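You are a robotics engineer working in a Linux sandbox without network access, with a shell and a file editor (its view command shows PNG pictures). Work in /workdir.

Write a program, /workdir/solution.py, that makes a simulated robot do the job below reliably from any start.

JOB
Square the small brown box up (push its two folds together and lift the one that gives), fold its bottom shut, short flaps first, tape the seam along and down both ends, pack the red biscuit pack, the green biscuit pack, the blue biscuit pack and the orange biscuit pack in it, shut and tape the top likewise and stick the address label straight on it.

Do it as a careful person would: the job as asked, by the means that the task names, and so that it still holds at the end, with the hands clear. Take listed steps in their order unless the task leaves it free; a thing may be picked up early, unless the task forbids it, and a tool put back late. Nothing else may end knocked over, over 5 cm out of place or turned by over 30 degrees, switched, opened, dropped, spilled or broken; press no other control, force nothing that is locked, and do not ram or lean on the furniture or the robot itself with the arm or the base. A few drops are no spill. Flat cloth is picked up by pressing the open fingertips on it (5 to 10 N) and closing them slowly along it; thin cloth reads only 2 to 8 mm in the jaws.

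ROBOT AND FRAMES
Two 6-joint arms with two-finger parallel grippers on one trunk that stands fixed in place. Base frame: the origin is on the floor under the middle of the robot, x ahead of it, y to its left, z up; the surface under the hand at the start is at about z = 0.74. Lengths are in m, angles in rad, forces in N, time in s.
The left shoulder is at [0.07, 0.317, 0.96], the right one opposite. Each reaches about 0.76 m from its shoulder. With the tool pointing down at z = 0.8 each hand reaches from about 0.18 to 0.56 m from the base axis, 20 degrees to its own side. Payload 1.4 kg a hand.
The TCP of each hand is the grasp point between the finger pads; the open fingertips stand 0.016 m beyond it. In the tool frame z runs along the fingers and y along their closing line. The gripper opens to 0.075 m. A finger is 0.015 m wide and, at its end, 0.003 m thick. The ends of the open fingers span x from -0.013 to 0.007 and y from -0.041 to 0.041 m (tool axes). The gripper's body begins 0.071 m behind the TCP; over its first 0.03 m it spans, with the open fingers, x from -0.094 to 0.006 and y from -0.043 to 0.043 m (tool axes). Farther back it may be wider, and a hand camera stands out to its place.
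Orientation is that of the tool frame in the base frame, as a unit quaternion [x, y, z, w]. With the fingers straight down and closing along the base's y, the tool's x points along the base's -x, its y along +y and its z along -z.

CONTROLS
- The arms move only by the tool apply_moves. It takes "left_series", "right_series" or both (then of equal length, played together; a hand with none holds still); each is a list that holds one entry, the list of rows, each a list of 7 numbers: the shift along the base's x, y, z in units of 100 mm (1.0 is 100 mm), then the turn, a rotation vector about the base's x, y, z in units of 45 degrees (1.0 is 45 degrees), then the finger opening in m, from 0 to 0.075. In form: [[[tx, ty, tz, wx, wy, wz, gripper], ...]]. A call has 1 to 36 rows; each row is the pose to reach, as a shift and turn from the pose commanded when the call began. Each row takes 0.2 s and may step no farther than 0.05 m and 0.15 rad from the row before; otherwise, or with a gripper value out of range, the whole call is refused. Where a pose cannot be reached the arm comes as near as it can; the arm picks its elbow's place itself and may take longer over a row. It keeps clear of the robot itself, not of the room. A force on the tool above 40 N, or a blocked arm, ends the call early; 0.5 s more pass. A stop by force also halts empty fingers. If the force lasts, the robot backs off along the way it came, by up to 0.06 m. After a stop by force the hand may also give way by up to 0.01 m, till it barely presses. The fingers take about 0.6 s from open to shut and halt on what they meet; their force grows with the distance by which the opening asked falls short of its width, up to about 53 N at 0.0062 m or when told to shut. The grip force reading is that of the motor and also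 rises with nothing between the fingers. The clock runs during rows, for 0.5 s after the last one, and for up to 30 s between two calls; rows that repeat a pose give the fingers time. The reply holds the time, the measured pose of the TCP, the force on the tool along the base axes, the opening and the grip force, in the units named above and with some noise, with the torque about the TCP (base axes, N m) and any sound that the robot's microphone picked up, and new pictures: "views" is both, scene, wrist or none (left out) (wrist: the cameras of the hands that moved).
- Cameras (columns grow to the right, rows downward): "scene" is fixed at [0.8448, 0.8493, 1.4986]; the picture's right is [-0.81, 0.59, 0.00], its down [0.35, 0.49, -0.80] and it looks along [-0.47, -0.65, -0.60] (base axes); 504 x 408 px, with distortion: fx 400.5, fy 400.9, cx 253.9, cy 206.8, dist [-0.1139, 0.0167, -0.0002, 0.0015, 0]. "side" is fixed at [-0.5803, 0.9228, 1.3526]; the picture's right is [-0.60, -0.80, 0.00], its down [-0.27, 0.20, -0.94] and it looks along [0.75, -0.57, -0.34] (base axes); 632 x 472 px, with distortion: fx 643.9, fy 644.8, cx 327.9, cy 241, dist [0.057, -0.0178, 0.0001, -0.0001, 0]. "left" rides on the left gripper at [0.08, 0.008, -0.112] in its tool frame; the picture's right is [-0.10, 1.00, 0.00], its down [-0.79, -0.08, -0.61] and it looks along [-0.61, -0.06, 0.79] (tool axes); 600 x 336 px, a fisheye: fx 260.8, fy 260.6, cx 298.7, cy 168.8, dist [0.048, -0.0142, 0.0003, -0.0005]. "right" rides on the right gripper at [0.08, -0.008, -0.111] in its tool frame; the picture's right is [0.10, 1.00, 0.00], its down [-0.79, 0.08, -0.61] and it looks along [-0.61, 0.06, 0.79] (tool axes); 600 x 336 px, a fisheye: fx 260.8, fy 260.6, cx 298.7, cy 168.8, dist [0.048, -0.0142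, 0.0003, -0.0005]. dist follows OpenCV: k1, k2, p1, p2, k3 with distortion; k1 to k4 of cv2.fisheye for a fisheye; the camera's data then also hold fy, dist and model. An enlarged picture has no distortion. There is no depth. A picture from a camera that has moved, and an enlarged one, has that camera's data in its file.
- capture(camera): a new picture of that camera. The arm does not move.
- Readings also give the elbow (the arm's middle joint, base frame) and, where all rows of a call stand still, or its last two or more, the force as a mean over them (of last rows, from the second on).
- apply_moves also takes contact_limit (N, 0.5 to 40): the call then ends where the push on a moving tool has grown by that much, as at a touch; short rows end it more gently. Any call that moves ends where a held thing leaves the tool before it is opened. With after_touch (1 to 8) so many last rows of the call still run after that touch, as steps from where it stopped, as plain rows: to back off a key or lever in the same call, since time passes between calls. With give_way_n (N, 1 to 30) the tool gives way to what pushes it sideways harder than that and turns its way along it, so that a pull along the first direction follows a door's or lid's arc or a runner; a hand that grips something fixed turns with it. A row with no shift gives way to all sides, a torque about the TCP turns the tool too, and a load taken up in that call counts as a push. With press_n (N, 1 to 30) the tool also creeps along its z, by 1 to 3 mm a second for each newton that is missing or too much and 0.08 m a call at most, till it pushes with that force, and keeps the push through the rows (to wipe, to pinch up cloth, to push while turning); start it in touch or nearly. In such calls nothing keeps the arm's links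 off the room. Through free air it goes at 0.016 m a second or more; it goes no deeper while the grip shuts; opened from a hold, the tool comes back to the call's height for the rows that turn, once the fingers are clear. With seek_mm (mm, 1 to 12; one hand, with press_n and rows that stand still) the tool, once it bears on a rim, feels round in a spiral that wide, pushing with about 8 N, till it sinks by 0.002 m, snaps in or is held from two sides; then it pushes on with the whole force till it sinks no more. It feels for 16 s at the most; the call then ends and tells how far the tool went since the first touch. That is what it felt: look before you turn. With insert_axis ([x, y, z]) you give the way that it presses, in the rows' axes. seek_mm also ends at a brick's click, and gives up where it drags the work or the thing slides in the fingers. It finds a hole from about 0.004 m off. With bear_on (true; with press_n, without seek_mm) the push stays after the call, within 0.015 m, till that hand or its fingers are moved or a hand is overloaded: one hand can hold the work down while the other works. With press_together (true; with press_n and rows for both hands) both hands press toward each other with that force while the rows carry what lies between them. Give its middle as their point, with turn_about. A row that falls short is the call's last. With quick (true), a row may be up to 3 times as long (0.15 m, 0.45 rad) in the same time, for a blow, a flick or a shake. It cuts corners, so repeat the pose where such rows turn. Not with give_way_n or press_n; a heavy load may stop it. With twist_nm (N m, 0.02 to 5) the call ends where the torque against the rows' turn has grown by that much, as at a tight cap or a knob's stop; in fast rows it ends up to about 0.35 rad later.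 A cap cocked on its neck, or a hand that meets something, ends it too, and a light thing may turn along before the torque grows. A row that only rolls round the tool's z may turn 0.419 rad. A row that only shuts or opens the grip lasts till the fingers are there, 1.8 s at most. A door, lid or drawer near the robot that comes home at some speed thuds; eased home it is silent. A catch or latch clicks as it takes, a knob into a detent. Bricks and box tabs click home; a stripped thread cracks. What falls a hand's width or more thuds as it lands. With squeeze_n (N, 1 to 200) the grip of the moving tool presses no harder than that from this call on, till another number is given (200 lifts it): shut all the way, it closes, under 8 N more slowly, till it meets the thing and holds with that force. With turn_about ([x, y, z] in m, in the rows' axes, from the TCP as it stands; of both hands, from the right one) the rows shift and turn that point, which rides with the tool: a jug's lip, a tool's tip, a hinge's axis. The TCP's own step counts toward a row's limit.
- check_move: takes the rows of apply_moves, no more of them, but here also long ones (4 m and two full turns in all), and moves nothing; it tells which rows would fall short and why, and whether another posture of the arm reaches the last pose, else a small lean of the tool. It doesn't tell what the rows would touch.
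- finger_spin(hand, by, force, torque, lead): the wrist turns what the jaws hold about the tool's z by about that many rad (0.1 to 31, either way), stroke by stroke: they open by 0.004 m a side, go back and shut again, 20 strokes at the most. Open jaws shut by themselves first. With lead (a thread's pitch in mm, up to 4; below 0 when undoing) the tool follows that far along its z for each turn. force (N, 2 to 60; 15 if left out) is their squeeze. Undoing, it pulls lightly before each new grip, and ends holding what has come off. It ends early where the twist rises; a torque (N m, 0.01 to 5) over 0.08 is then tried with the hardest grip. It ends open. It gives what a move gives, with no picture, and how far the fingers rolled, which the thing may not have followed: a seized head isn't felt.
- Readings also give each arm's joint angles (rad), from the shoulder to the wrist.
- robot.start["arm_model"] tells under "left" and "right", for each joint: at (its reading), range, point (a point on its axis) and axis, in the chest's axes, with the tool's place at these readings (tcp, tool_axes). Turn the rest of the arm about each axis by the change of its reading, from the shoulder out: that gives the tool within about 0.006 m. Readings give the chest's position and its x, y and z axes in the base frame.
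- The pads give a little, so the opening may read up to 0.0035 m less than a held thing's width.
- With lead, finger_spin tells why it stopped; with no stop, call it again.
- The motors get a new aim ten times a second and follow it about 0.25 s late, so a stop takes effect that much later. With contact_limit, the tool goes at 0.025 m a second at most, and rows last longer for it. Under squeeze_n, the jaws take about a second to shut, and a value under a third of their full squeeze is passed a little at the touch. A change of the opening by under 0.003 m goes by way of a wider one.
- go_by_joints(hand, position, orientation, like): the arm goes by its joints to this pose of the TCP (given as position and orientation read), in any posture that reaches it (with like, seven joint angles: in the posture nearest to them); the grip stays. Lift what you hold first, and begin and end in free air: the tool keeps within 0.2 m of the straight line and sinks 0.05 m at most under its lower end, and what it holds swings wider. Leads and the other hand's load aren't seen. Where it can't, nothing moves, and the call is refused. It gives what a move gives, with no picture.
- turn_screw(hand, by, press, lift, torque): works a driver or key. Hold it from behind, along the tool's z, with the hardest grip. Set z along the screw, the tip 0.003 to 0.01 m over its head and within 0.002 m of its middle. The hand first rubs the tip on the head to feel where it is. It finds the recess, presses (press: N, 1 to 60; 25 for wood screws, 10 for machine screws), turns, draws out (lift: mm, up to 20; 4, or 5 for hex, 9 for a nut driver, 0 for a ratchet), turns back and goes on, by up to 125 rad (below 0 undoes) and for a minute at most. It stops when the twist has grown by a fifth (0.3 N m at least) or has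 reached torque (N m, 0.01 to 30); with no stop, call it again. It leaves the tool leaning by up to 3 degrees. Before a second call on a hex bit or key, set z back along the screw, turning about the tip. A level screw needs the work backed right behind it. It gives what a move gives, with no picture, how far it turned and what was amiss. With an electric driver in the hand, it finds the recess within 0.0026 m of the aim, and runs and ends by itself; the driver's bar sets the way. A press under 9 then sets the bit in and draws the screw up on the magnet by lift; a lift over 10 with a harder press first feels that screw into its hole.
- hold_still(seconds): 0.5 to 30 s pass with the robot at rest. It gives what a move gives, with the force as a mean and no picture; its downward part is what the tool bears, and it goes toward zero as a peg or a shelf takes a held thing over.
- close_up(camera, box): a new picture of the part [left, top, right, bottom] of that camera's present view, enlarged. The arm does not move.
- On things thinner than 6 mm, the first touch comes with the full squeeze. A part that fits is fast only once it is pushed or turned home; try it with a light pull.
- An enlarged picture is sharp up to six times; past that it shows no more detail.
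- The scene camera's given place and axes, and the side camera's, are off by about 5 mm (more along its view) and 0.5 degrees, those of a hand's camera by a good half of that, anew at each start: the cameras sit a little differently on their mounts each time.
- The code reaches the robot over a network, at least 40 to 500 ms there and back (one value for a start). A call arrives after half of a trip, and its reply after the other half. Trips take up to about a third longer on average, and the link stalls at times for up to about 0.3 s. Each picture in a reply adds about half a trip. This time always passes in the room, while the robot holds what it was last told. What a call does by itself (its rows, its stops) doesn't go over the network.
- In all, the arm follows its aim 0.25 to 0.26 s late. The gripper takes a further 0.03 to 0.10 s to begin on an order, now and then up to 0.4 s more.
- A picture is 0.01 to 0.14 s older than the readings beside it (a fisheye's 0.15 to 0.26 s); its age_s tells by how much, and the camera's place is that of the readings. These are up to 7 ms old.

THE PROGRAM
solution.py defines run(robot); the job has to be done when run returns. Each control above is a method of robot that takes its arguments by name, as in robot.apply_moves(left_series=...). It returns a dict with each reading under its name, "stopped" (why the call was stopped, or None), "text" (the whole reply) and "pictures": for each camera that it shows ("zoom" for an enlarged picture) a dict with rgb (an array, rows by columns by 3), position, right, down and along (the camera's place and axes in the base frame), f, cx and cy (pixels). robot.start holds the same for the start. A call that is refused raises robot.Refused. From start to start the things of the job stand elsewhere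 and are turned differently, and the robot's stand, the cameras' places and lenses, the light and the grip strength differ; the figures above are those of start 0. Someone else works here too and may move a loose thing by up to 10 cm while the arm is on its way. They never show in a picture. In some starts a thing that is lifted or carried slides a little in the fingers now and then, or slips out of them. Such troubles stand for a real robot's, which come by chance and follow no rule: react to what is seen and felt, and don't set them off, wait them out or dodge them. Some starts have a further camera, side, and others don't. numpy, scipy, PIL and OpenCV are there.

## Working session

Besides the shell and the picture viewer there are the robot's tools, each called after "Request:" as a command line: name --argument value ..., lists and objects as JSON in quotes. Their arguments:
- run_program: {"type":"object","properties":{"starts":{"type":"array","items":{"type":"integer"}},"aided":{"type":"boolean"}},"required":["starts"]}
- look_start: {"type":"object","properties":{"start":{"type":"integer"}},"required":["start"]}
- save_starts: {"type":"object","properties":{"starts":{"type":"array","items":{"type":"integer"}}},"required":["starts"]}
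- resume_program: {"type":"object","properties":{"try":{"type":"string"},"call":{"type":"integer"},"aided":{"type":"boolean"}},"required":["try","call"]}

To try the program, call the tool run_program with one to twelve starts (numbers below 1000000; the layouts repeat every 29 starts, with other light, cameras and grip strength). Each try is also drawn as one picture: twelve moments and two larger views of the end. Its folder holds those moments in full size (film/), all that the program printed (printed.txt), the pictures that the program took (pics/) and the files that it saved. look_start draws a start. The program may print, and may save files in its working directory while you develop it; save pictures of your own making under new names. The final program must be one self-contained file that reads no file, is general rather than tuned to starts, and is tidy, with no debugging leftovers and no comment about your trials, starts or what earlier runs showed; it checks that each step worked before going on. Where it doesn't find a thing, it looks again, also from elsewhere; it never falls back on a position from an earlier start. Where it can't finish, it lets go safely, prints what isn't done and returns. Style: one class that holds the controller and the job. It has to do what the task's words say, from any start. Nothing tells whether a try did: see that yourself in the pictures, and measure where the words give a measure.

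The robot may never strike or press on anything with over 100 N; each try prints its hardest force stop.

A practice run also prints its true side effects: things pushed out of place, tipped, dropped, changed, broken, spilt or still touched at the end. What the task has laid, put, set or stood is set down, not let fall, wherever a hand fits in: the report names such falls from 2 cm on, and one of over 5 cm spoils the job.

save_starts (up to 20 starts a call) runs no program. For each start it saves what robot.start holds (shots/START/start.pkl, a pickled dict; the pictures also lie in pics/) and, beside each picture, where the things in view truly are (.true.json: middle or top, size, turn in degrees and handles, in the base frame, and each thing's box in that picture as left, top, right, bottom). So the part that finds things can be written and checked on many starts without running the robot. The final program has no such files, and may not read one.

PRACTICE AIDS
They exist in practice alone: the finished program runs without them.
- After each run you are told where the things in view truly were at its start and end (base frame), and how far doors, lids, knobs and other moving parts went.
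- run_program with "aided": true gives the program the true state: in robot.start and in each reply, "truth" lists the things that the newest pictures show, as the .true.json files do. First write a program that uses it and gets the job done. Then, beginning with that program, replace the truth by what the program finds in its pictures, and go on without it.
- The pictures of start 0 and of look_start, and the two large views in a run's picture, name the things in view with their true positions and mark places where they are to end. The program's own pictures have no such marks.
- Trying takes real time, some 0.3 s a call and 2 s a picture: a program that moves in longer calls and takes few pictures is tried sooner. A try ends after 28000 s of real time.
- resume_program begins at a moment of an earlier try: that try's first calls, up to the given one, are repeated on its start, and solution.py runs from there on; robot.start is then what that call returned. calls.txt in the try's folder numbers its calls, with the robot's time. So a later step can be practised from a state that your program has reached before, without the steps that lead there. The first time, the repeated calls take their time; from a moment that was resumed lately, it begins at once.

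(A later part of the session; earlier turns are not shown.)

```bash
cd /workdir && cat src/10_base.py src/90_run.py
```

```text
"""Square up the small brown box, tape its bottom, pack it, tape its top and label it.

Lengths are in m and forces in N. Angles are in degrees, joint angles in rad.
A hand's way is a list of (position, axes, opening, force); a None or a missing entry keeps its value.
"""
import re
from contextlib import suppress
from functools import lru_cache, partial
from itertools import product
from types import SimpleNamespace

import cv2
import numpy as np
from scipy.ndimage import map_coordinates
from scipy.spatial.transform import Rotation

EX, EY, UP = np.eye(3)
FLAT = np.array([1.0, 1.0, 0.0])
ZERO = np.zeros(3)
DEG = np.pi / 180


def rot(vector):
    return cv2.Rodrigues(np.asarray(vector, float) * DEG)[0]


def rx(angle):
    return rot(angle * EX)


def ry(angle):
    return rot(angle * EY)


def rz(angle):
    return rot(angle * UP)


def turn_of(axes):
    return Rotation.from_matrix(axes).as_rotvec() / DEG


def sin(angle):
    return np.sin(angle * DEG)


def cos(angle):
    return np.cos(angle * DEG)


def norm(vector):
    return np.linalg.norm(vector, axis=-1)


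def unit(vector):
    return vector / (norm(vector)[..., None] + 1e-12)


def heading(vector):
    return np.arctan2(vector[1], vector[0]) / DEG


def wrap(angle, period=360):
    return (angle + period / 2) % period - period / 2


def aim(yaw=0.0, tilt=0.0):
    """Tool axes with the fingers down, tilted towards the heading yaw."""
    return rz(yaw) @ ry(180 - tilt)


def inward(arm, tilt, forward=0.0):
    """Tool axes with the fingers down, tilted towards the other hand and then forward."""
    return ry(-forward) @ rx(-arm.side * tilt) @ aim()


def by_tip(axes, tip, y=0.0, z=0.016):
    """The tool pose that puts its point (0, y, z) at tip."""
    return tip - y * axes[:, 1] - z * axes[:, 2], axes


class Packer:
    """The controller and the job. A step that cannot be done raises RuntimeError."""

    # The arms: joint ranges, stiffness (N m / rad) and the lag that friction causes.
    LOW = np.array([-2.583, -1.536, 0.33, -1.536, 0.035, -2.059])
    HIGH = np.array([3.019, 2.059, 3.054, 1.536, 3.107, 2.059])
    STIFFNESS = np.array([80.0, 80.0, 80.0, 10.0, 10.0, 10.0])
    LAG = np.array([0.35, 1.12, 1.15, 1.35, 1.0, 1.05]) * DEG
    HAND = np.array([[0.044, 0, 0.1664], [0.0455, 0, 0.1645]])  # wrist to TCP, as read and as seen
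    PLAY = np.array([0.17, 0.08, 0.06, 0.14, 0.25, 0.25])

    CALIBRATION = [(-10, -10, 130, 35, 65, -25), (-10, 35, 100, 75, 30, 5), (40, 50, 40, 75, 85, -95),
                   (60, 20, 115, 55, 145, -75), (85, 30, 85, 65, 140, 105)]

    TABLE = 0.74
    CARD, FLAP, SLOT = 0.0035, 0.075, 0.004
    ROLLER = np.array([0.2345, -0.0345, 0])  # in the gun's frame: x along the handle, z towards the hub
    NOISE = 3.0  # px, of one edge point
    SURE = 0.55  # the share of its edges by which a thing counts as seen
    ON_TABLE = (0.008, 0.008, 0.0005, 3, 0.2, 0.2)
    LOOSE = (0.008, 0.008, 0.004, 3, 2, 2)
    IN_HAND = (0.004, 0.004, 0.004, 3, 3, 3)
    PACKS = {"red": (8, 12), "green": (110, 45), "blue": (218, 35), "orange": (30, 8)}  # hue and its leeway
    STATES = {"flat": dict(lying=-1, rack=-88), "tube": dict(lying=-1, rack=-12), "standing": dict(rack=-8),
              "upright": dict(lower=90), "shut": dict(upper=[90] * 4), "lying": dict(lying=1, upper=[90] * 4)}
    SHAPES = {
        **dict.fromkeys(PACKS, [((0, 0, 0), (0.05, 0.098, 0.038))]),
        "pack board": [((0, 0, 0), (0.2, 0.28, 0.008))],
        "tape board": [((0, 0, 0), (0.34, 0.3, 0.008))],
        "label": [((0, 0, 0), (0.114, 0.076, 0.0001))],
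        "feeder": [((0, 0, 0), (0.114, 0.076, 0.0001)), ((0.03, 0, -0.038), (0.108, 0.118, 0.073))],
        "gun": [((0.007, 0, 0), (0.122, 0.02, 0.031)), ((0.131, 0.028, 0), (0.104, 0.048)),
                ((0.131, 0.028, 0), (0.073, 0.05)), (ROLLER, (0.024, 0.052)),
                ((0, 0, -0.028), ((0.06, 0.043), (0.06, -0.011), (0.238, -0.032), (0.241, -0.025), (0.163, 0.043), 0.002))],
    }

    def __init__(self, robot):
        self.robot = robot
        self.reply = robot.start
        self.random = np.random.default_rng(0)
        self.lenses = dict(robot.start["pictures"])
        self.fixed = [name for name in ("scene", "side") if name in self.lenses]
        self.left, self.right = self.arms = [
            SimpleNamespace(name=name, side=side, aim=(None, None, 0.075, ZERO), load=None, lever=ZERO)
            for name, side in (("left", 1), ("right", -1))]
        self.known, self.slots, self.doubt = {}, {}, np.zeros((0, 0))
        self.things, self.shapes, self.heard, self.retaken, self.gun_home = {}, dict(self.SHAPES), [], [], None
        for arm in self.arms:
            self.assume(arm.name + " joints", [0, 0.4, 0.1, 0.7, 0, 0], [0.9, 0.7, 0.7, 2.2, 2.2, 3.2])
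            self.assume(arm.name + " foot", [0.003, -0.001, 0, 0, -0.6, 0], [0.009, 0.003, 0.003, 0.3, 0.5, 0.1])
            self.assume(arm.name + " play", np.zeros(6), self.PLAY)
            self.assume(arm.name, [0, 0.001, -0.001, 0, 0, 0], [0.002, 0.002, 0.003] + [0.2] * 3)
            self.adopt(arm)
        for name in self.fixed:
            self.assume(name, np.zeros(6), [0.004, 0.004, 0.008] + [0.35] * 3)

    def assume(self, name, mean, spread):
        """Set what is believed of a thing or an error, and forget what was seen of it."""
        if name not in self.slots:
            self.slots[name] = len(self.doubt) + np.arange(len(mean))
            self.doubt = np.pad(self.doubt, (0, len(mean)))
        slots = self.slots[name]
        self.known[name] = np.array(mean, float)
        self.doubt[slots], self.doubt[:, slots] = 0, 0
        self.doubt[slots, slots] = np.square(spread)

    # ------------------------------------------------------------------ arm model

    def forward(self, arm, q, known=None):
        """TCP, tool axes and the places of shoulder, elbow and wrist joints; with known errors, the true ones."""
        q, foot, swing = q / DEG, np.array([0.06, 0.3 * arm.side, 0.96]), np.eye(3)
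        if known:
            q = q + known[arm.name + " joints"] + known[arm.name + " play"]
            foot, swing = foot + known[arm.name + " foot"][:3], rot(known[arm.name + " foot"][3:])
        swing = swing @ rz(-arm.side * q[0])
        shoulder = foot + 0.02 * swing[:, 0]
        elbow = shoulder + swing @ ry(q[1]) @ [0, 0, 0.264]
        wrist = elbow + swing @ ry(q[1] + q[2]) @ [-0.06, 0, 0.245]
        pitch = swing @ ry(q[1] + q[2] + q[3] - 90)
        knuckle = wrist + 0.0739 * pitch[:, 0]
        axes = pitch @ rz(arm.side * (q[4] - 90)) @ rx(-arm.side * q[5]) @ ry(90)
        return knuckle + axes @ self.HAND[1 if known else 0], axes, (shoulder, elbow, wrist, knuckle)

    def inverse(self, arm, p, axes):
        """The joint readings at which the tool truly has this pose, and how far they stay inside their ranges."""
        foot = self.known[arm.name + " foot"]
        w = (p - axes @ self.HAND[1] - [0.06, 0.3 * arm.side, 0.96] - foot[:3]) @ rot(foot[3:])
        local = rz(-heading(w)) @ rot(-foot[3:]) @ axes
        yaw = np.arcsin(np.clip(local[1, 2], -1, 1))
        pitch = np.arctan2(-local[2, 2], local[0, 2])
        rest = (ry(pitch / DEG) @ rz(yaw / DEG)).T @ local
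        out, high = norm(w[:2]) - 0.02 - 0.0739 * np.cos(pitch), w[2] + 0.0739 * np.sin(pitch)
        upper, lower, span = 0.264, 0.25224, np.hypot(out, high)
        bend = np.arccos(np.clip((span ** 2 - upper ** 2 - lower ** 2) / (2 * upper * lower), -1, 1))
        lift = np.arctan2(out, high) - np.arctan2(lower * np.sin(bend), upper + lower * np.cos(bend))
        bend += 0.24017
        q = np.array([-arm.side * heading(w) * DEG, lift, bend, pitch + np.pi / 2 - lift - bend,
                      np.pi / 2 + arm.side * yaw, -arm.side * np.arctan2(rest[1, 0], -rest[2, 0])])
        q -= (self.known[arm.name + " joints"] + self.known[arm.name + " play"]) * DEG
        return q, min((q - self.LOW).min(), (self.HIGH - q).min())

    def torques(self, arm, q, force, lever):
        """Joint torques that push with force at the point lever (tool axes)."""
        p, axes, (shoulder, elbow, wrist, knuckle) = self.forward(arm, q)
        across = rz(-arm.side * q[0] / DEG)[:, 1]
        spin = np.array([-arm.side * UP, across, across, across,
                         arm.side * np.cross(unit(knuckle - wrist), across), -arm.side * axes[:, 2]])
        pivots = np.array([[0.06, 0.3 * arm.side, 0.96], shoulder, elbow, wrist, knuckle, knuckle])
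        return (spin * np.cross(p + axes @ lever - pivots, force)).sum(1)

    def joints(self, arm):
        return np.delete(self.reply[arm.name + "_joint angles"], 2)

    def pose(self, arm):
        """Where the tool is, by the readings and the errors that the cameras found."""
        return self.forward(arm, self.joints(arm), self.known)[:2]

    def reading(self, arm):
        return (np.array(self.reply[arm.name + "_position"]),
                Rotation.from_quat(self.reply[arm.name + "_orientation"]).as_matrix())

    def width(self, arm):
        return self.reply[arm.name + "_width"]

    def body(self, arm, q, width):
        """The arm and its hand as balls (x, y, z, radius)."""
        p, axes, (shoulder, elbow, wrist, knuckle) = self.forward(arm, q, self.known)
        hand = [np.linspace((-0.044, 0, -0.115, 0.032), (-0.044, 0, -0.166, 0.034), 4),
                np.linspace((0, 0, -0.118, 0.007), (0.07, 0, -0.118, 0.007), 7),
                np.linspace((-0.008, -0.032, -0.064, 0.01), (-0.008, 0.032, -0.064, 0.01), 7)]
        hand += [np.linspace((-0.008, y, -0.084, 0.014), (-0.081, y, -0.084, 0.014), 6)
                 for y in (-0.03, -0.01, 0.01, 0.03)]
        hand += [np.linspace((0.003, s * (width / 2 + 0.002), 0.013, 0.003),
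                             (x, s * (width / 2 + 0.011), -0.055, 0.011), 12)
                 for s in (-1, 1) for x in (-0.003, -0.02, -0.037, -0.055, -0.085)]
        hand = np.vstack(hand + [(0.087, 0, -0.118, 0.018)])
        hand[:, :3] = p + hand[:, :3] @ axes.T
        across = rz(-arm.side * q[0] / DEG)[:, 1]
        crook = elbow + 0.05 * np.cross(unit(wrist - elbow), across)
        motor = knuckle + 0.06 * np.cross(unit(knuckle - wrist), across)
        links = [np.linspace((*a, 0.043), (*b, 0.038), n) for a, b, n in
                 ((shoulder, elbow, 12), (crook, wrist, 12), (wrist, knuckle, 3), (knuckle, motor, 3))]
        return np.vstack([hand] + links)

    # ------------------------------------------------------------------ moving

    def call(self, control, **arguments):
        reply = getattr(self.robot, control)(**arguments)
        if "left_position" in reply:
            self.reply = reply
        self.heard += re.findall(r"\b(?:rip|snap)\b", reply["text"])
        return reply

    def adopt(self, arm):
        """After a stop the robot's command is the measured pose."""
        arm.sent = self.reading(arm)
        arm.course = self.joints(arm)
        arm.trend = np.zeros(6)
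        arm.aim = (*self.pose(arm), arm.aim[2], ZERO)

    def sync(self, arm, p, axes):
        """Go by joints, after which the robot's command is known."""
        q = self.inverse(arm, p, axes)[0]
        sent = self.forward(arm, q)[:2]
        self.call("go_by_joints", hand=arm.name, position=sent[0].tolist(),
                  orientation=Rotation.from_matrix(sent[1]).as_quat().tolist())
        arm.sent, arm.course, arm.trend = sent, q, np.zeros(6)
        arm.aim = (p, axes, arm.aim[2], ZERO)

    @staticmethod
    def blend(a, b, share):
        return (a[0] + share * (b[0] - a[0]), rot(share * turn_of(b[1] @ a[1].T)) @ a[1],
                *(u + share * (v - u) for u, v in zip(a[2:], b[2:])))

    def refine(self, legs, step, turn):
        """Cut the legs (one list of the hands' waypoints for each moment) into short rows."""
        rows = []
        for before, after in zip(legs, legs[1:]):
            need = max(max(norm(b[0] - a[0]) / step, norm(turn_of(b[1] @ a[1].T)) / turn,
                           *(norm(v - u) / 3 for u, v in zip(a[3:], b[3:]))) for a, b in zip(before, after))
            count = max(1, int(np.ceil(need - 1e-6)))
            rows += [[self.blend(a, b, (i + 1) / count) for a, b in zip(before, after)] for i in range(count)]
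        return rows

    def command(self, arm, p, axes, grip, force):
        """The pose to command so that the soft joints reach p and axes and push with force."""
        q = self.inverse(arm, *self.easy(arm, p, axes, 0.02))[0]
        torque = self.torques(arm, q, force, arm.lever)
        if arm.load:
            torque += self.torques(arm, q, arm.load[0] * UP, arm.load[1])
        arm.trend = np.clip(arm.trend + (q - arm.course) / (0.15 * DEG), -1, 1)
        arm.course = q
        q = np.clip(q + self.LAG * arm.trend + torque / self.STIFFNESS, self.LOW + 0.01, self.HIGH - 0.01)
        return (*self.forward(arm, q)[:2], grip)

    def move(self, left=None, right=None, step=0.025, turn=4.6, hold=0, **options):
        """Play the hands' ways together."""
        arms, ways = zip(*[(arm, way if isinstance(way, list) else [way])
                           for arm, way in zip(self.arms, (left, right)) if way is not None])
        legs = [[arm.aim for arm in arms]]
        for i in range(max(map(len, ways))):
            legs.append([tuple(old if new is None else new
                               for old, new in zip(last, (*way[min(i, len(way) - 1)], *[None] * 4)))
                         for last, way in zip(legs[-1], ways)])
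        path = self.refine(legs, step, turn)
        rows = [[self.command(arm, *point) for arm, point in zip(arms, row)] for row in path + path[-1:] * hold]
        rows = self.refine([[(*arm.sent, arm.aim[2]) for arm in arms]] + rows, 0.048, 8.3)
        for arm, point in zip(arms, legs[-1]):
            arm.aim = point
        while rows:
            series = np.array([[[*(p - arm.sent[0]) * 10, *turn_of(axes @ arm.sent[1].T) / 45, np.clip(grip, 0, 0.075)]
                                for arm, (p, axes, grip) in zip(arms, row)] for row in rows[:36]])
            count = int(np.argmax(np.append(norm(series[..., 3:6]).max(1) > 3.6, True)))
            reply = self.call("apply_moves", **options,
                              **{arm.name + "_series": [series[:count, i].tolist()] for i, arm in enumerate(arms)})
            for arm, point in zip(arms, rows[count - 1]):
                arm.sent = point[:2]
            rows = rows[count:]
            if reply["stopped"] or "out of reach" in reply["text"]:
                for arm in self.arms if reply["stopped"] else arms:
                    self.adopt(arm)
                raise RuntimeError(reply["stopped"] or "a pose is out of reach")

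    def go(self, arm, *way, **options):
        """Move one hand along its waypoints."""
        self.move(**{arm.name: list(way)}, **options)

    def both(self, ways, **options):
        """Move both hands; ways(arm) gives each one's waypoints."""
        self.move(*map(ways, self.arms), **options)

    def swing(self, arm, p, axes, grip=None, **options):
        """Move one hand in a straight line in joint space."""
        a, b = self.inverse(arm, *arm.aim[:2])[0], self.inverse(arm, p, axes)[0]
        way = [(*self.forward(arm, q, self.known)[:2], grip, ZERO) for q in np.linspace(a, b, 7)[1:]]
        self.go(arm, *way, **{"turn": 7.5, "step": 0.04, **options})

    def easy(self, arm, p, axes, margin=0.05):
        """The pose, leaned as far as the ranges of elbow and wrist need."""
        for _ in range(14):
            q = self.inverse(arm, p, axes)[0]
            outward = max((self.LOW[2] - q[2]) / 4 + margin, q[3] - self.HIGH[3] + margin, 0) / DEG
            lean = outward or min(q[3] - self.LOW[3] - margin, 0) / DEG
            if abs(lean) < 0.1:
                break
            axes = rot(-np.clip(0.6 * lean, -3, 3) * rz(-arm.side * q[0] / DEG)[:, 1]) @ axes
        return p, axes

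    # ------------------------------------------------------------------ the job

    def recover(self, arms):
        """Get these hands empty and clear, and find again what has slipped out of them."""
        self.call("hold_still", seconds=0.6)
        lost = []
        for arm in arms:
            if arm.load and self.width(arm) < 0.01:
                lost.append((arm.holds, self.carried(arm)[0]))
                arm.load, arm.lever = None, ZERO
        self.stand_back(arms)
        for name, near in lost:
            if name == "gun":
                self.seek_gun(near)
            else:
                self.seek_pack(name, near)
        for arm in arms:
            if arm.load and arm.holds == "gun":
                self.stow_gun()
            elif arm.load:
                self.bring_near(arm.holds, 1)

    def attempt(self, step, done=None, arms=None):
        """Do a step. After a mishap recover, look whether it is done all the same, and try again."""
        for tries in range(4):
            try:
                if tries:
                    self.recover(arms or self.arms)
                    if done and done():
                        return
                return step()
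            except (RuntimeError, self.robot.Refused) as trouble:
                self.report(trouble)
        raise RuntimeError("giving up after four tries")

    def report(self, trouble):
        print("Trouble:", trouble)

    def tasks(self):
        """What is to be done, the step that does it, and the look that tells whether a second try is needed."""
        def shut(part):
            return [(f"fold the short {part} flaps", self.fold_shorts, self.review_flaps),
                    (f"shut and tape the {part}", self.seal, self.is_sealed)]

        return [("find the things", self.calibrate),
                ("square the box up", self.square, partial(self.has_become, "flat", "tube")),
                ("stand it on end", self.stand_up, partial(self.has_become, "tube", "standing")),
                ("lay the tape gun ready", self.turn_gun),
                *shut("bottom"),
                ("lay the box down", self.lay_down, partial(self.has_become, "shut", "lying")),
                ("set it upright", self.set_upright, partial(self.has_become, "lying", "upright")),
                *[(f"pack the {place[0]} pack", partial(self.pack, *place), partial(self.stays_packed, place[0]))
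                  for place in zip(self.PACKS, (True, True, False, False), (1, -1, 1, -1))],
                *shut("top"),
                ("put the tape gun back", self.return_gun),
                ("turn the box for the label", partial(self.turn_box, 85), self.review_flaps),
                ("stick the label on", self.label, self.is_labelled),
                ("press the label on", self.press_label)]

    def run(self):
        tasks = self.tasks()
        try:
            while tasks:
                self.attempt(*tasks[0][1:])
                tasks.pop(0)
        except RuntimeError:
            print("Not done:", "; ".join(task[0] for task in tasks))
            with suppress(RuntimeError, self.robot.Refused):
                self.recover(self.arms)
            with suppress(RuntimeError, self.robot.Refused):
                if self.gun_home:
                    self.return_gun()
                self.stand_back()


def run(robot):
    Packer(robot).run()
```

```bash
cd /workdir && cat src/70_tape.py src/60_flaps.py
```

```text
    # ------------------------------------------------------------------ taping

    @staticmethod
    def gun_grasp(reverse):
        """The tool's pose in the gun's frame; the reversed grip is the one to tape with."""
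        return (np.array([0.04, 0, -0.006]), aim(180, -12)) if reverse else (np.array([0.035, 0, -0.006]), aim(0, 15))

    def gun_margin(self, reverse, place, frame):
        return self.inverse(self.right, *self.carrying(SimpleNamespace(grasp=self.gun_grasp(reverse)), place, frame))[1]

    def grab_gun(self, reverse):
        """Take the lying gun by its handle."""
        right = self.right
        right.grasp = self.gun_grasp(reverse)

        def above():
            p, axes = self.carrying(right, *self.placed("gun"))
            self.swing(right, *self.easy(right, p + 0.06 * UP, axes), 0.055)

        self.come_to("gun", ("scene", "right"), above)
        self.close_on(right, "gun", 0.017, 0.03, 200)
        self.grasped(right, "gun", 4, np.array([0.1175, 0.0255, 0]))

    def put_gun(self, place, yaw):
        """Set the gun down on its side, from just over that place."""
        right = self.right
        self.go(right, *[self.carrying(right, place + height * UP, rz(yaw)) for height in (0.03, 0)], step=0.015)
        self.let_go(right, 0.055)
        self.go(right, self.easy(right, right.aim[0] + 0.08 * UP, right.aim[1]))
        self.expect("gun", place, yaw)
        self.see("gun", ("scene", "right"))

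    def shift_gun(self, place, yaw, close):
        """Bring the lying gun to that place, with a grip that reaches both, if need be by way of its stand."""
        right, (start, frame) = self.right, self.placed("gun")
        turn = wrap(yaw - heading(frame[:, 0]))
        if norm(place - start) < close and abs(turn) < 500 * close:
            return
        reverse = self.gun_margin(False, start, frame) < min(0.05, self.gun_margin(True, start, frame))
        if self.gun_margin(reverse, place, rz(yaw)) < 0 and abs(wrap(yaw - self.gun_stand()[1])) > 1:
            self.turn_gun()
            return self.shift_gun(place, yaw, close)
        self.grab_gun(reverse)
        start, frame = self.placed("gun")
        self.gun_home = self.gun_home or (start, heading(frame[:, 0]))
        self.go(right, self.carrying(right, start + 0.035 * UP, frame), step=0.015)
        self.swing(right, *self.carrying(right, place + 0.035 * UP, rz(yaw)), step=0.015, turn=4.6)
        self.check_grasp(right, "gun", ("scene", "right"))
        self.put_gun(place, yaw)

    def gun_stand(self):
        """Where the gun lies between the seams: across the arm, so that both grips reach it."""
        place = self.known["tape board"][:3] * FLAT + [-0.095, -0.083, 0.777]
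        return place, np.clip(heading(place - [0.06, -0.3, 0]) + 97, 62, 85)

    def turn_gun(self):
        self.shift_gun(*self.gun_stand(), 0.03)

    def return_gun(self):
        for _ in range(2):
            self.shift_gun(*self.gun_home, 0.015)

    def gun_upright(self, place, steep, yaw):
        """The tool pose that puts the roller at place, with the handle's axis that steep."""
        return self.carrying(self.right, place, rz(yaw) @ ry(steep) @ rx(90), self.ROLLER)

    def fetch_gun(self):
        right = self.right
        self.turn_gun()
        self.grab_gun(True)
        self.go(right, self.easy(right, right.aim[0] + 0.1 * UP, right.aim[1]), step=0.015)
        self.check_grasp(right, "gun", ("scene", "right"))
        self.swing(right, *self.gun_upright(np.array([0.5, self.spot[1] - 0.26, 0.9]), 75, -45), turn=4.6, step=0.025)
        self.check_grasp(right, "gun", ("scene", "right"))

    def roller(self):
        """The roller's middle: how far along the seam from its start, how high over the rim, how far aside."""
        x, y, z = (self.carried(self.right, self.ROLLER)[0] - self.rim) @ self.frame
        return np.array([y + 0.1135, z, x])

    def roll(self, along, height, steep, force=(0, 0), free=(1, 1, 1), close=1.0, tries=1):
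        """Move the roller, and learn from how it misses along the free directions."""
        right, seam = self.right, self.frame[:, 1]
        for _ in range(tries):
            t, z, x = self.miss * free + [along, height, 0]
            p, axes = self.gun_upright(self.rim + self.frame @ [x, t - 0.1135, z], steep, heading(-seam))
            self.go(right, (p, axes, 0, force[0] * seam + force[1] * UP), step=0.006, turn=2.9)
            error = ([along, height, 0] - self.roller()) * free
            self.miss = self.miss + 0.7 * error
            if np.abs(error).max() < close:
                break
        return self.roller()

    def step_aside(self):
        """Take the left hand off the seam and hold the box at its far edge."""
        away, seam = self.frame[:, 0], self.frame[:, 1]
        p, axes = by_tip(self.frame @ ry(40) @ aim(-90, 17), self.rim + 0.058 * away + 0.002 * UP)
        self.go(self.left, (None, self.frame @ aim(-90, 38), None, ZERO), (self.left.aim[0] + 0.04 * UP + 0.03 * seam,),
                (p + 0.04 * UP + 0.03 * seam + 0.02 * away, axes, 0))
        self.go(self.left, (p + 0.02 * UP,), (p,), (p, axes, 0, -14 * UP), step=0.012)

    def tape_seam(self):
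        """Roll the tape up one end, along the seam and down the other end, and cut it there."""
        right, wall, top, still = self.right, (0, 1, 1), (1, 0, 1), (0, 0, 1)
        self.go(right, self.gun_upright(self.rim + self.frame @ [0, -0.175, 0.01], 87, heading(-self.frame[:, 1])))
        if not self.check_grasp(right, "gun", ("scene", "left", "right")):
            raise RuntimeError("the gun has shifted in the hand")
        right.lever, self.miss = right.grasp[1].T @ (self.ROLLER - right.grasp[0]), ZERO
        self.heard = []
        self.roll(-0.035, -0.039, 87, close=0.004, tries=4)
        self.roll(-0.014, -0.04, 87, free=wall)
        start = self.roll(-0.012, -0.04, 87, (1.5, 0), wall, 0.004, 4)[0]
        for height in (-0.036, -0.026, -0.016, -0.006):
            self.roll(start, height, 87, (6, 0), wall)
        begun, self.heard = self.heard[-1:] == ["rip"], []
        self.roll(start, -0.002, 87, free=wall)
        self.roll(start - 0.004, 0.024, 87, close=0.006, tries=2)
        self.roll(start + 0.024, 0.024, 85, close=0.005, tries=3)
        self.roll(start + 0.025, 0.016, 85, free=top)
        level = self.roll(start + 0.026, 0.014, 85, (0, -1.5), top)[1]
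        for along in (0.035, 0.05):
            self.roll(start + along, level, 85, (0, -6.5), top)
        self.roll(start + 0.052, level, 85, (0, -8), still)
        self.step_aside()
        press = 6.5
        for along, steep in ((0.08, 80), (0.11, 75), (0.14, 64), (0.17, 53), (0.2, 42), (0.228, 37)):
            count = len(self.heard)
            self.roll(start + along, level, steep, (0, -press), top)
            if len(self.heard) == count:
                press = min(press + 2, 11)
                self.roll(start + along, level, steep, (0, -press), top)
        self.roll(start + 0.23, level, 37, free=top)
        end = start + 0.251
        self.roll(end + 0.008, level + 0.003, 37, close=0.006, tries=2)
        self.roll(end + 0.006, -0.008, 37, close=0.005, tries=3)
        self.roll(end, -0.009, 37, free=wall)
        end = self.roll(end - 0.002, -0.01, 37, (-1.5, 0), wall)[0]
        count = len(self.heard)
        for height in (-0.018, -0.028, -0.038):
            self.roll(end, height, 37, (-6, 0), wall)
        self.taped = begun and "snap" not in self.heard[:count + 1] and len(self.heard) > count
        for steep in (47, 55, 63):
            self.roll(end, -0.04, steep, (-5, 0), wall)
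            if self.heard[-1:] == ["snap"]:
                break
        self.roll(end, -0.04, steep, free=still)
        self.roll(0.28, -0.038, steep, free=still)

    def stow_gun(self):
        right, (place, yaw) = self.right, self.gun_stand()
        self.swing(right, *self.carrying(right, place + 0.1 * UP, rz(yaw)), turn=4.6, step=0.025)
        self.check_grasp(right, "gun", ("scene", "right"))
        self.put_gun(place, yaw)

    def seek_gun(self, near):
        self.expect("gun", near * FLAT + 0.774 * UP, spread=self.LOOSE)
        if not self.find(self.shots((*self.fixed, "left", "right"), self.known["gun"][:3], 0.35), "gun", 0.2, 180):
            raise RuntimeError("cannot find the gun")

    def leave_gun(self):
        """Lift both hands off the box and lay the gun on its stand."""
        left, right = self.arms
        self.go(right, self.gun_upright(self.rim + self.frame @ [0, 0.157, 0.045], 67, heading(-self.frame[:, 1])),
                self.gun_upright(np.array([0.46, self.spot[1] - 0.23, 0.95]), 75, -45))
        self.go(left, (left.aim[0] + 0.05 * UP + 0.03 * self.frame[:, 0], None, None, ZERO))
        self.stow_gun()
        self.swing(left, *self.watch(left))
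        self.swing(right, *self.watch(right))

    def seam_covered(self):
        """The seam must differ in colour from the card on both sides, wherever a camera sees it from above."""
        self.swing(self.left, *self.aside(self.left))
        points = self.rim + np.array([[(x, y, self.CARD) for x in (-0.011, 0.011, -0.052, 0.052)]
                                      for y in np.linspace(-0.095, 0.095, 9)]) @ self.frame.T
        contrast = np.full(len(points), np.nan)
        for shot in self.shots((*self.fixed, "left", "right"), self.rim, 0.16):
            camera, rgb = self.camera(shot), cv2.blur(shot["rgb"], (3, 3)) + 5.0
            if unit(camera[0] - self.rim)[2] > 0.45:
                pixel = np.moveaxis(self.project(shot, camera, points), -1, 0)[::-1]
                warmth = map_coordinates(np.log(rgb[..., 0] / rgb[..., 2]), pixel, order=1)
                clear = map_coordinates(self.clear(shot), pixel, order=0).all(1)
                contrast = np.fmax(contrast, np.where(clear, warmth[:, :2].min(1) - warmth[:, 2:].mean(1), np.nan))
        self.swing(self.left, *self.watch(self.left))
        return (contrast < 0.12).sum() < 2

    def is_sealed(self):
        self.review_flaps()
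        return self.taped and self.seam_covered()

    def seal(self):
        """Fold the long flaps and tape them."""
        self.fold_longs()
        self.attempt(self.fetch_gun, arms=[self.right])
        self.tape_seam()
        self.leave_gun()
        self.see_flaps([89] * 4, [1] * 4, True)
        if not (self.taped and self.seam_covered()):
            raise RuntimeError("the tape does not run from end to end")

    # ------------------------------------------------------------------ shutting the flaps

    def take_frame(self):
        """The middle of the standing box's rim, and its axes: x away from the robot, y along the seam."""
        self.rim, self.frame = self.known["box"][:3] + 0.048 * UP, rz(self.known["box"][3])

    def at_short(self, arm, angle, force=0.0):
        """A fingertip on the outside of a short flap."""
        out = arm.side * self.frame[:, 1]
        along, normal = UP * cos(angle) - out * sin(angle), out * cos(angle) + UP * sin(angle)
        axes = self.frame @ inward(arm, np.interp(angle, [0, 90, 140], [50, 25, 5]), 8 * (arm.side < 0))
        tip = self.rim - self.CARD * UP + 0.11 * out - 0.025 * self.frame[:, 0] + 0.045 * along + 0.006 * normal
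        return *by_tip(axes, tip), 0, -force * normal

    def at_far(self, angle, grip=0.0, force=ZERO, radius=0.05, y=0.086):
        """The left hand's pinch on the side of the far long flap."""
        flap = self.frame @ ry(-angle)
        tip = self.rim + self.frame @ [0.075, y, 0] + flap @ [self.CARD / 2, 0, radius]
        return *by_tip(flap @ aim(-90, 69), tip, 0, 0.008), grip, force

    def at_near(self, angle, force=0.0, up=0.0):
        """The right fingertips on the outside of the near long flap."""
        flap = self.frame @ ry(angle)
        tip = self.rim + self.frame @ [-0.075, 0, up] + flap @ [-self.CARD - 0.002 * cos(angle), 0, 0.06]
        return *by_tip(self.frame @ aim(30, np.interp(angle, [0, 90], [60, 50])), tip), 0, force * flap[:, 0]

    def astride(self, angle, force=0.0, up=0.0, y=0.04, tilt=55):
        """The open left hand with one finger on the far long flap and, once that is flat, one on the near."""
        flap = self.frame @ ry(-angle)
        tip = self.rim + self.frame @ [0.0765, y, up] + flap @ [self.CARD, 0, 0.055]
        return *by_tip(self.frame @ aim(-90, tilt), tip, 0.024), 0.045, -force * flap[:, 0]

    def see_flaps(self, upper, loose, wide=False, at=None, yaw=None, doubt=1.0):
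        """Look at the standing box, whose upper flaps should be at these angles."""
        if at is None:
            at, yaw = self.rim, heading(self.frame[:, 0])
        self.expect_box(at, yaw, 0, self.known["box"][6] / 2, upper, self.lower, loose, doubt)
        found = self.see("box") if wide else self.glance("box")
        self.take_frame()
        return found

    def fold_shorts(self):
        """Fold both short flaps well past flat, so that they spring back less."""
        def ready():
            self.take_frame()
            self.both(lambda arm: (*self.easy(arm, self.at_short(arm, -25)[0] + 0.06 * UP, self.at_short(arm, -25)[1]), 0))

        self.lower, self.taped = 90 if self.known["box"][2] < 0.82 else 0, False
        self.come_to("box", ("scene", "left", "right"), ready)
        self.take_frame()
        over = 130 if self.lower else 135
        self.both(lambda arm: self.at_short(arm, -25))
        self.both(lambda arm: [self.at_short(arm, angle, 1.5) for angle in np.linspace(-25, over, 15)], step=0.008, hold=2)
        self.both(lambda arm: [self.at_short(arm, angle) for angle in np.linspace(over, 60, 8)], step=0.008)
        side = self.frame[:, 1]
        self.move((self.left.aim[0] + 0.08 * UP + 0.07 * side, self.frame @ inward(self.left, 50, 20)),
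                  (self.right.aim[0] + 0.08 * UP - 0.02 * side, self.frame @ inward(self.right, 45, 15)))
        self.see_flaps((0, 67, 0, 67), (3, 8, 3, 8), True)
        if min(self.known["box"][[8, 10]]) < 45:
            raise RuntimeError("the short flaps do not stay folded")

    def tow(self, x, yaw, upper, loose):
        """Move and turn the box by its pinched far flap, and once more by as much as it lags."""
        goal = end = np.array([x, self.spot[1] - 0.01, yaw])
        start = np.array([*self.rim[:2], heading(self.frame[:, 0])])
        for _ in range(2):
            way = []
            for x, y, yaw in np.linspace(start, end, 5):
                self.rim, self.frame = np.array([x, y, self.rim[2]]), rz(yaw)
                way.append(self.at_far(upper[0]))
            self.go(self.left, *way, step=0.012, turn=3.4)
            self.see_flaps(upper, loose)
            lag = goal - [*self.rim[:2], heading(self.frame[:, 0])]
            if lag[2] < 3.5:
                return
            start, end = end, end + np.clip(lag, [-0.015, -0.015, 0], [0.015, 0.015, 10])

    def review_flaps(self):
        """Look for the standing box anew, with its upper flaps anywhere."""
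        self.review(*[dict(upper=upper, lower=self.lower, loose=[8] * 4) for upper in (
            (0, 0, 0, 0), (0, 30, 0, 30), (0, 62, 0, 62), (30, 80, 0, 80), (30, 86, 50, 86), (50, 88, 50, 88), [89] * 4)])

    def pinch_far(self, angle):
        left = self.left
        self.move([self.at_far(angle + 15, 0.045, radius=0.09, y=0.16), self.at_far(angle, 0.045, radius=0.07, y=0.15)],
                  (self.rim + [-0.06, -0.2, 0.12], aim(10, 30)))
        self.go(left, self.at_far(angle, 0.045), step=0.01)
        self.go(left, self.at_far(angle), hold=4, squeeze_n=30)
        if not 0.001 < self.width(left) < 0.008:
            raise RuntimeError("missed the far flap")

    def fold_far(self):
        """Fold the pinched far flap halfway, while the right hand keeps both short flaps down."""
        left, right = self.arms
        self.tow(0.41, 28, (0, 67, 0, 67), (3, 8, 3, 8))
        p, axes = by_tip(self.frame @ aim(-85, -33.5), self.rim + self.frame @ [-0.025, 0.055, 0])
        above = [(p + 0.06 * UP, rot(-6 * self.frame[:, 1]) @ axes, 0, ZERO),
                 (p + 0.11 * UP - 0.01 * self.frame[:, 0], rot(-18 * self.frame[:, 1]) @ axes, 0)]
        self.go(right, *above[::-1])
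        self.go(right, (p - 0.006 * UP, axes, 0, -2 * UP), step=0.01)
        self.go(left, *[self.at_far(angle, 0, -3 * UP) for angle in (0, 15, 30, 43)], step=0.008, turn=3.4)
        self.go(right, *above, (self.rim + [-0.02, -0.17, 0.13], aim(60, 50)), step=0.015)

    def fold_near(self, begun):
        """Push the near flap flat from the angle begun, and then the far one."""
        left, right = self.arms
        self.go(left, *[self.at_far(angle, 0, -3 * UP) for angle in (50, 55)], step=0.008, turn=3.4)
        self.tow(0.44, self.taping_yaw, (55, 87, begun, 87), (6, 4, 3, 4))
        away, angles = self.frame[:, 0], [angle for angle in (0, 10, 20, 30, 45, 60, 75, 90) if angle > begun - 10]
        self.go(right, self.at_near(begun - 25, up=0.04), self.at_near(begun - 20), step=0.015)
        self.move([self.at_far(np.interp(angle, [35, 60], [55, 50]), 0, -3 * UP - 5 * cos(angle) * (angle > 0) * away)
                   for angle in angles],
                  [self.at_near(angle, 6 * (angle > 0)) for angle in angles], step=0.008)
        self.go(right, (None, None, None, -9 * UP))
        self.go(left, self.at_far(50), self.at_far(40), *[self.at_far(38, 0.03)] * 3,
                self.at_far(38, 0.03, radius=0.08, y=0.14), step=0.01)
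        self.go(left, self.astride(25, up=0.05, y=0.1), step=0.012)
        self.see_flaps((32, 90, 88, 90), (8, 2, 4, 2))
        if self.known["box"][9] < 78:
            raise RuntimeError("the near flap is not down")
        self.go(left, self.astride(25, up=0.04), self.astride(25), step=0.012)
        self.go(left, *[self.astride(*step) for step in ((36, 1), (48, 2), (60, 3.5), (75, 5), (90, 6), (90, 11))],
                step=0.008)
        self.go(right, (right.aim[0] + 0.04 * UP - 0.03 * away, None, None, ZERO),
                (self.rim + [-0.02, -0.22, 0.08], aim(60, 45)))

    def fold_longs(self):
        """Fold the long flaps over the short ones, and end with the left hand holding both down."""
        far, _, near, _ = self.known["box"][7:11]
        if min(far, near) > 75:
            self.turn_box(self.taping_yaw)
            self.swing(self.right, *self.watch(self.right))
            self.swing(self.left, *self.astride(90, up=0.05, tilt=28)[:3])
        else:
            self.pinch_far(far)
            if near < 15:
                self.fold_far()
            self.fold_near(0 if near < 15 else near)
        self.go(self.left, self.astride(90, 11, tilt=28), self.astride(90, 20, tilt=28))
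        if not self.see_flaps([88] * 4, (4, 2, 4, 2)) or min(self.known["box"][[7, 9]]) < 80:
            raise RuntimeError("the long flaps are not flat")
```

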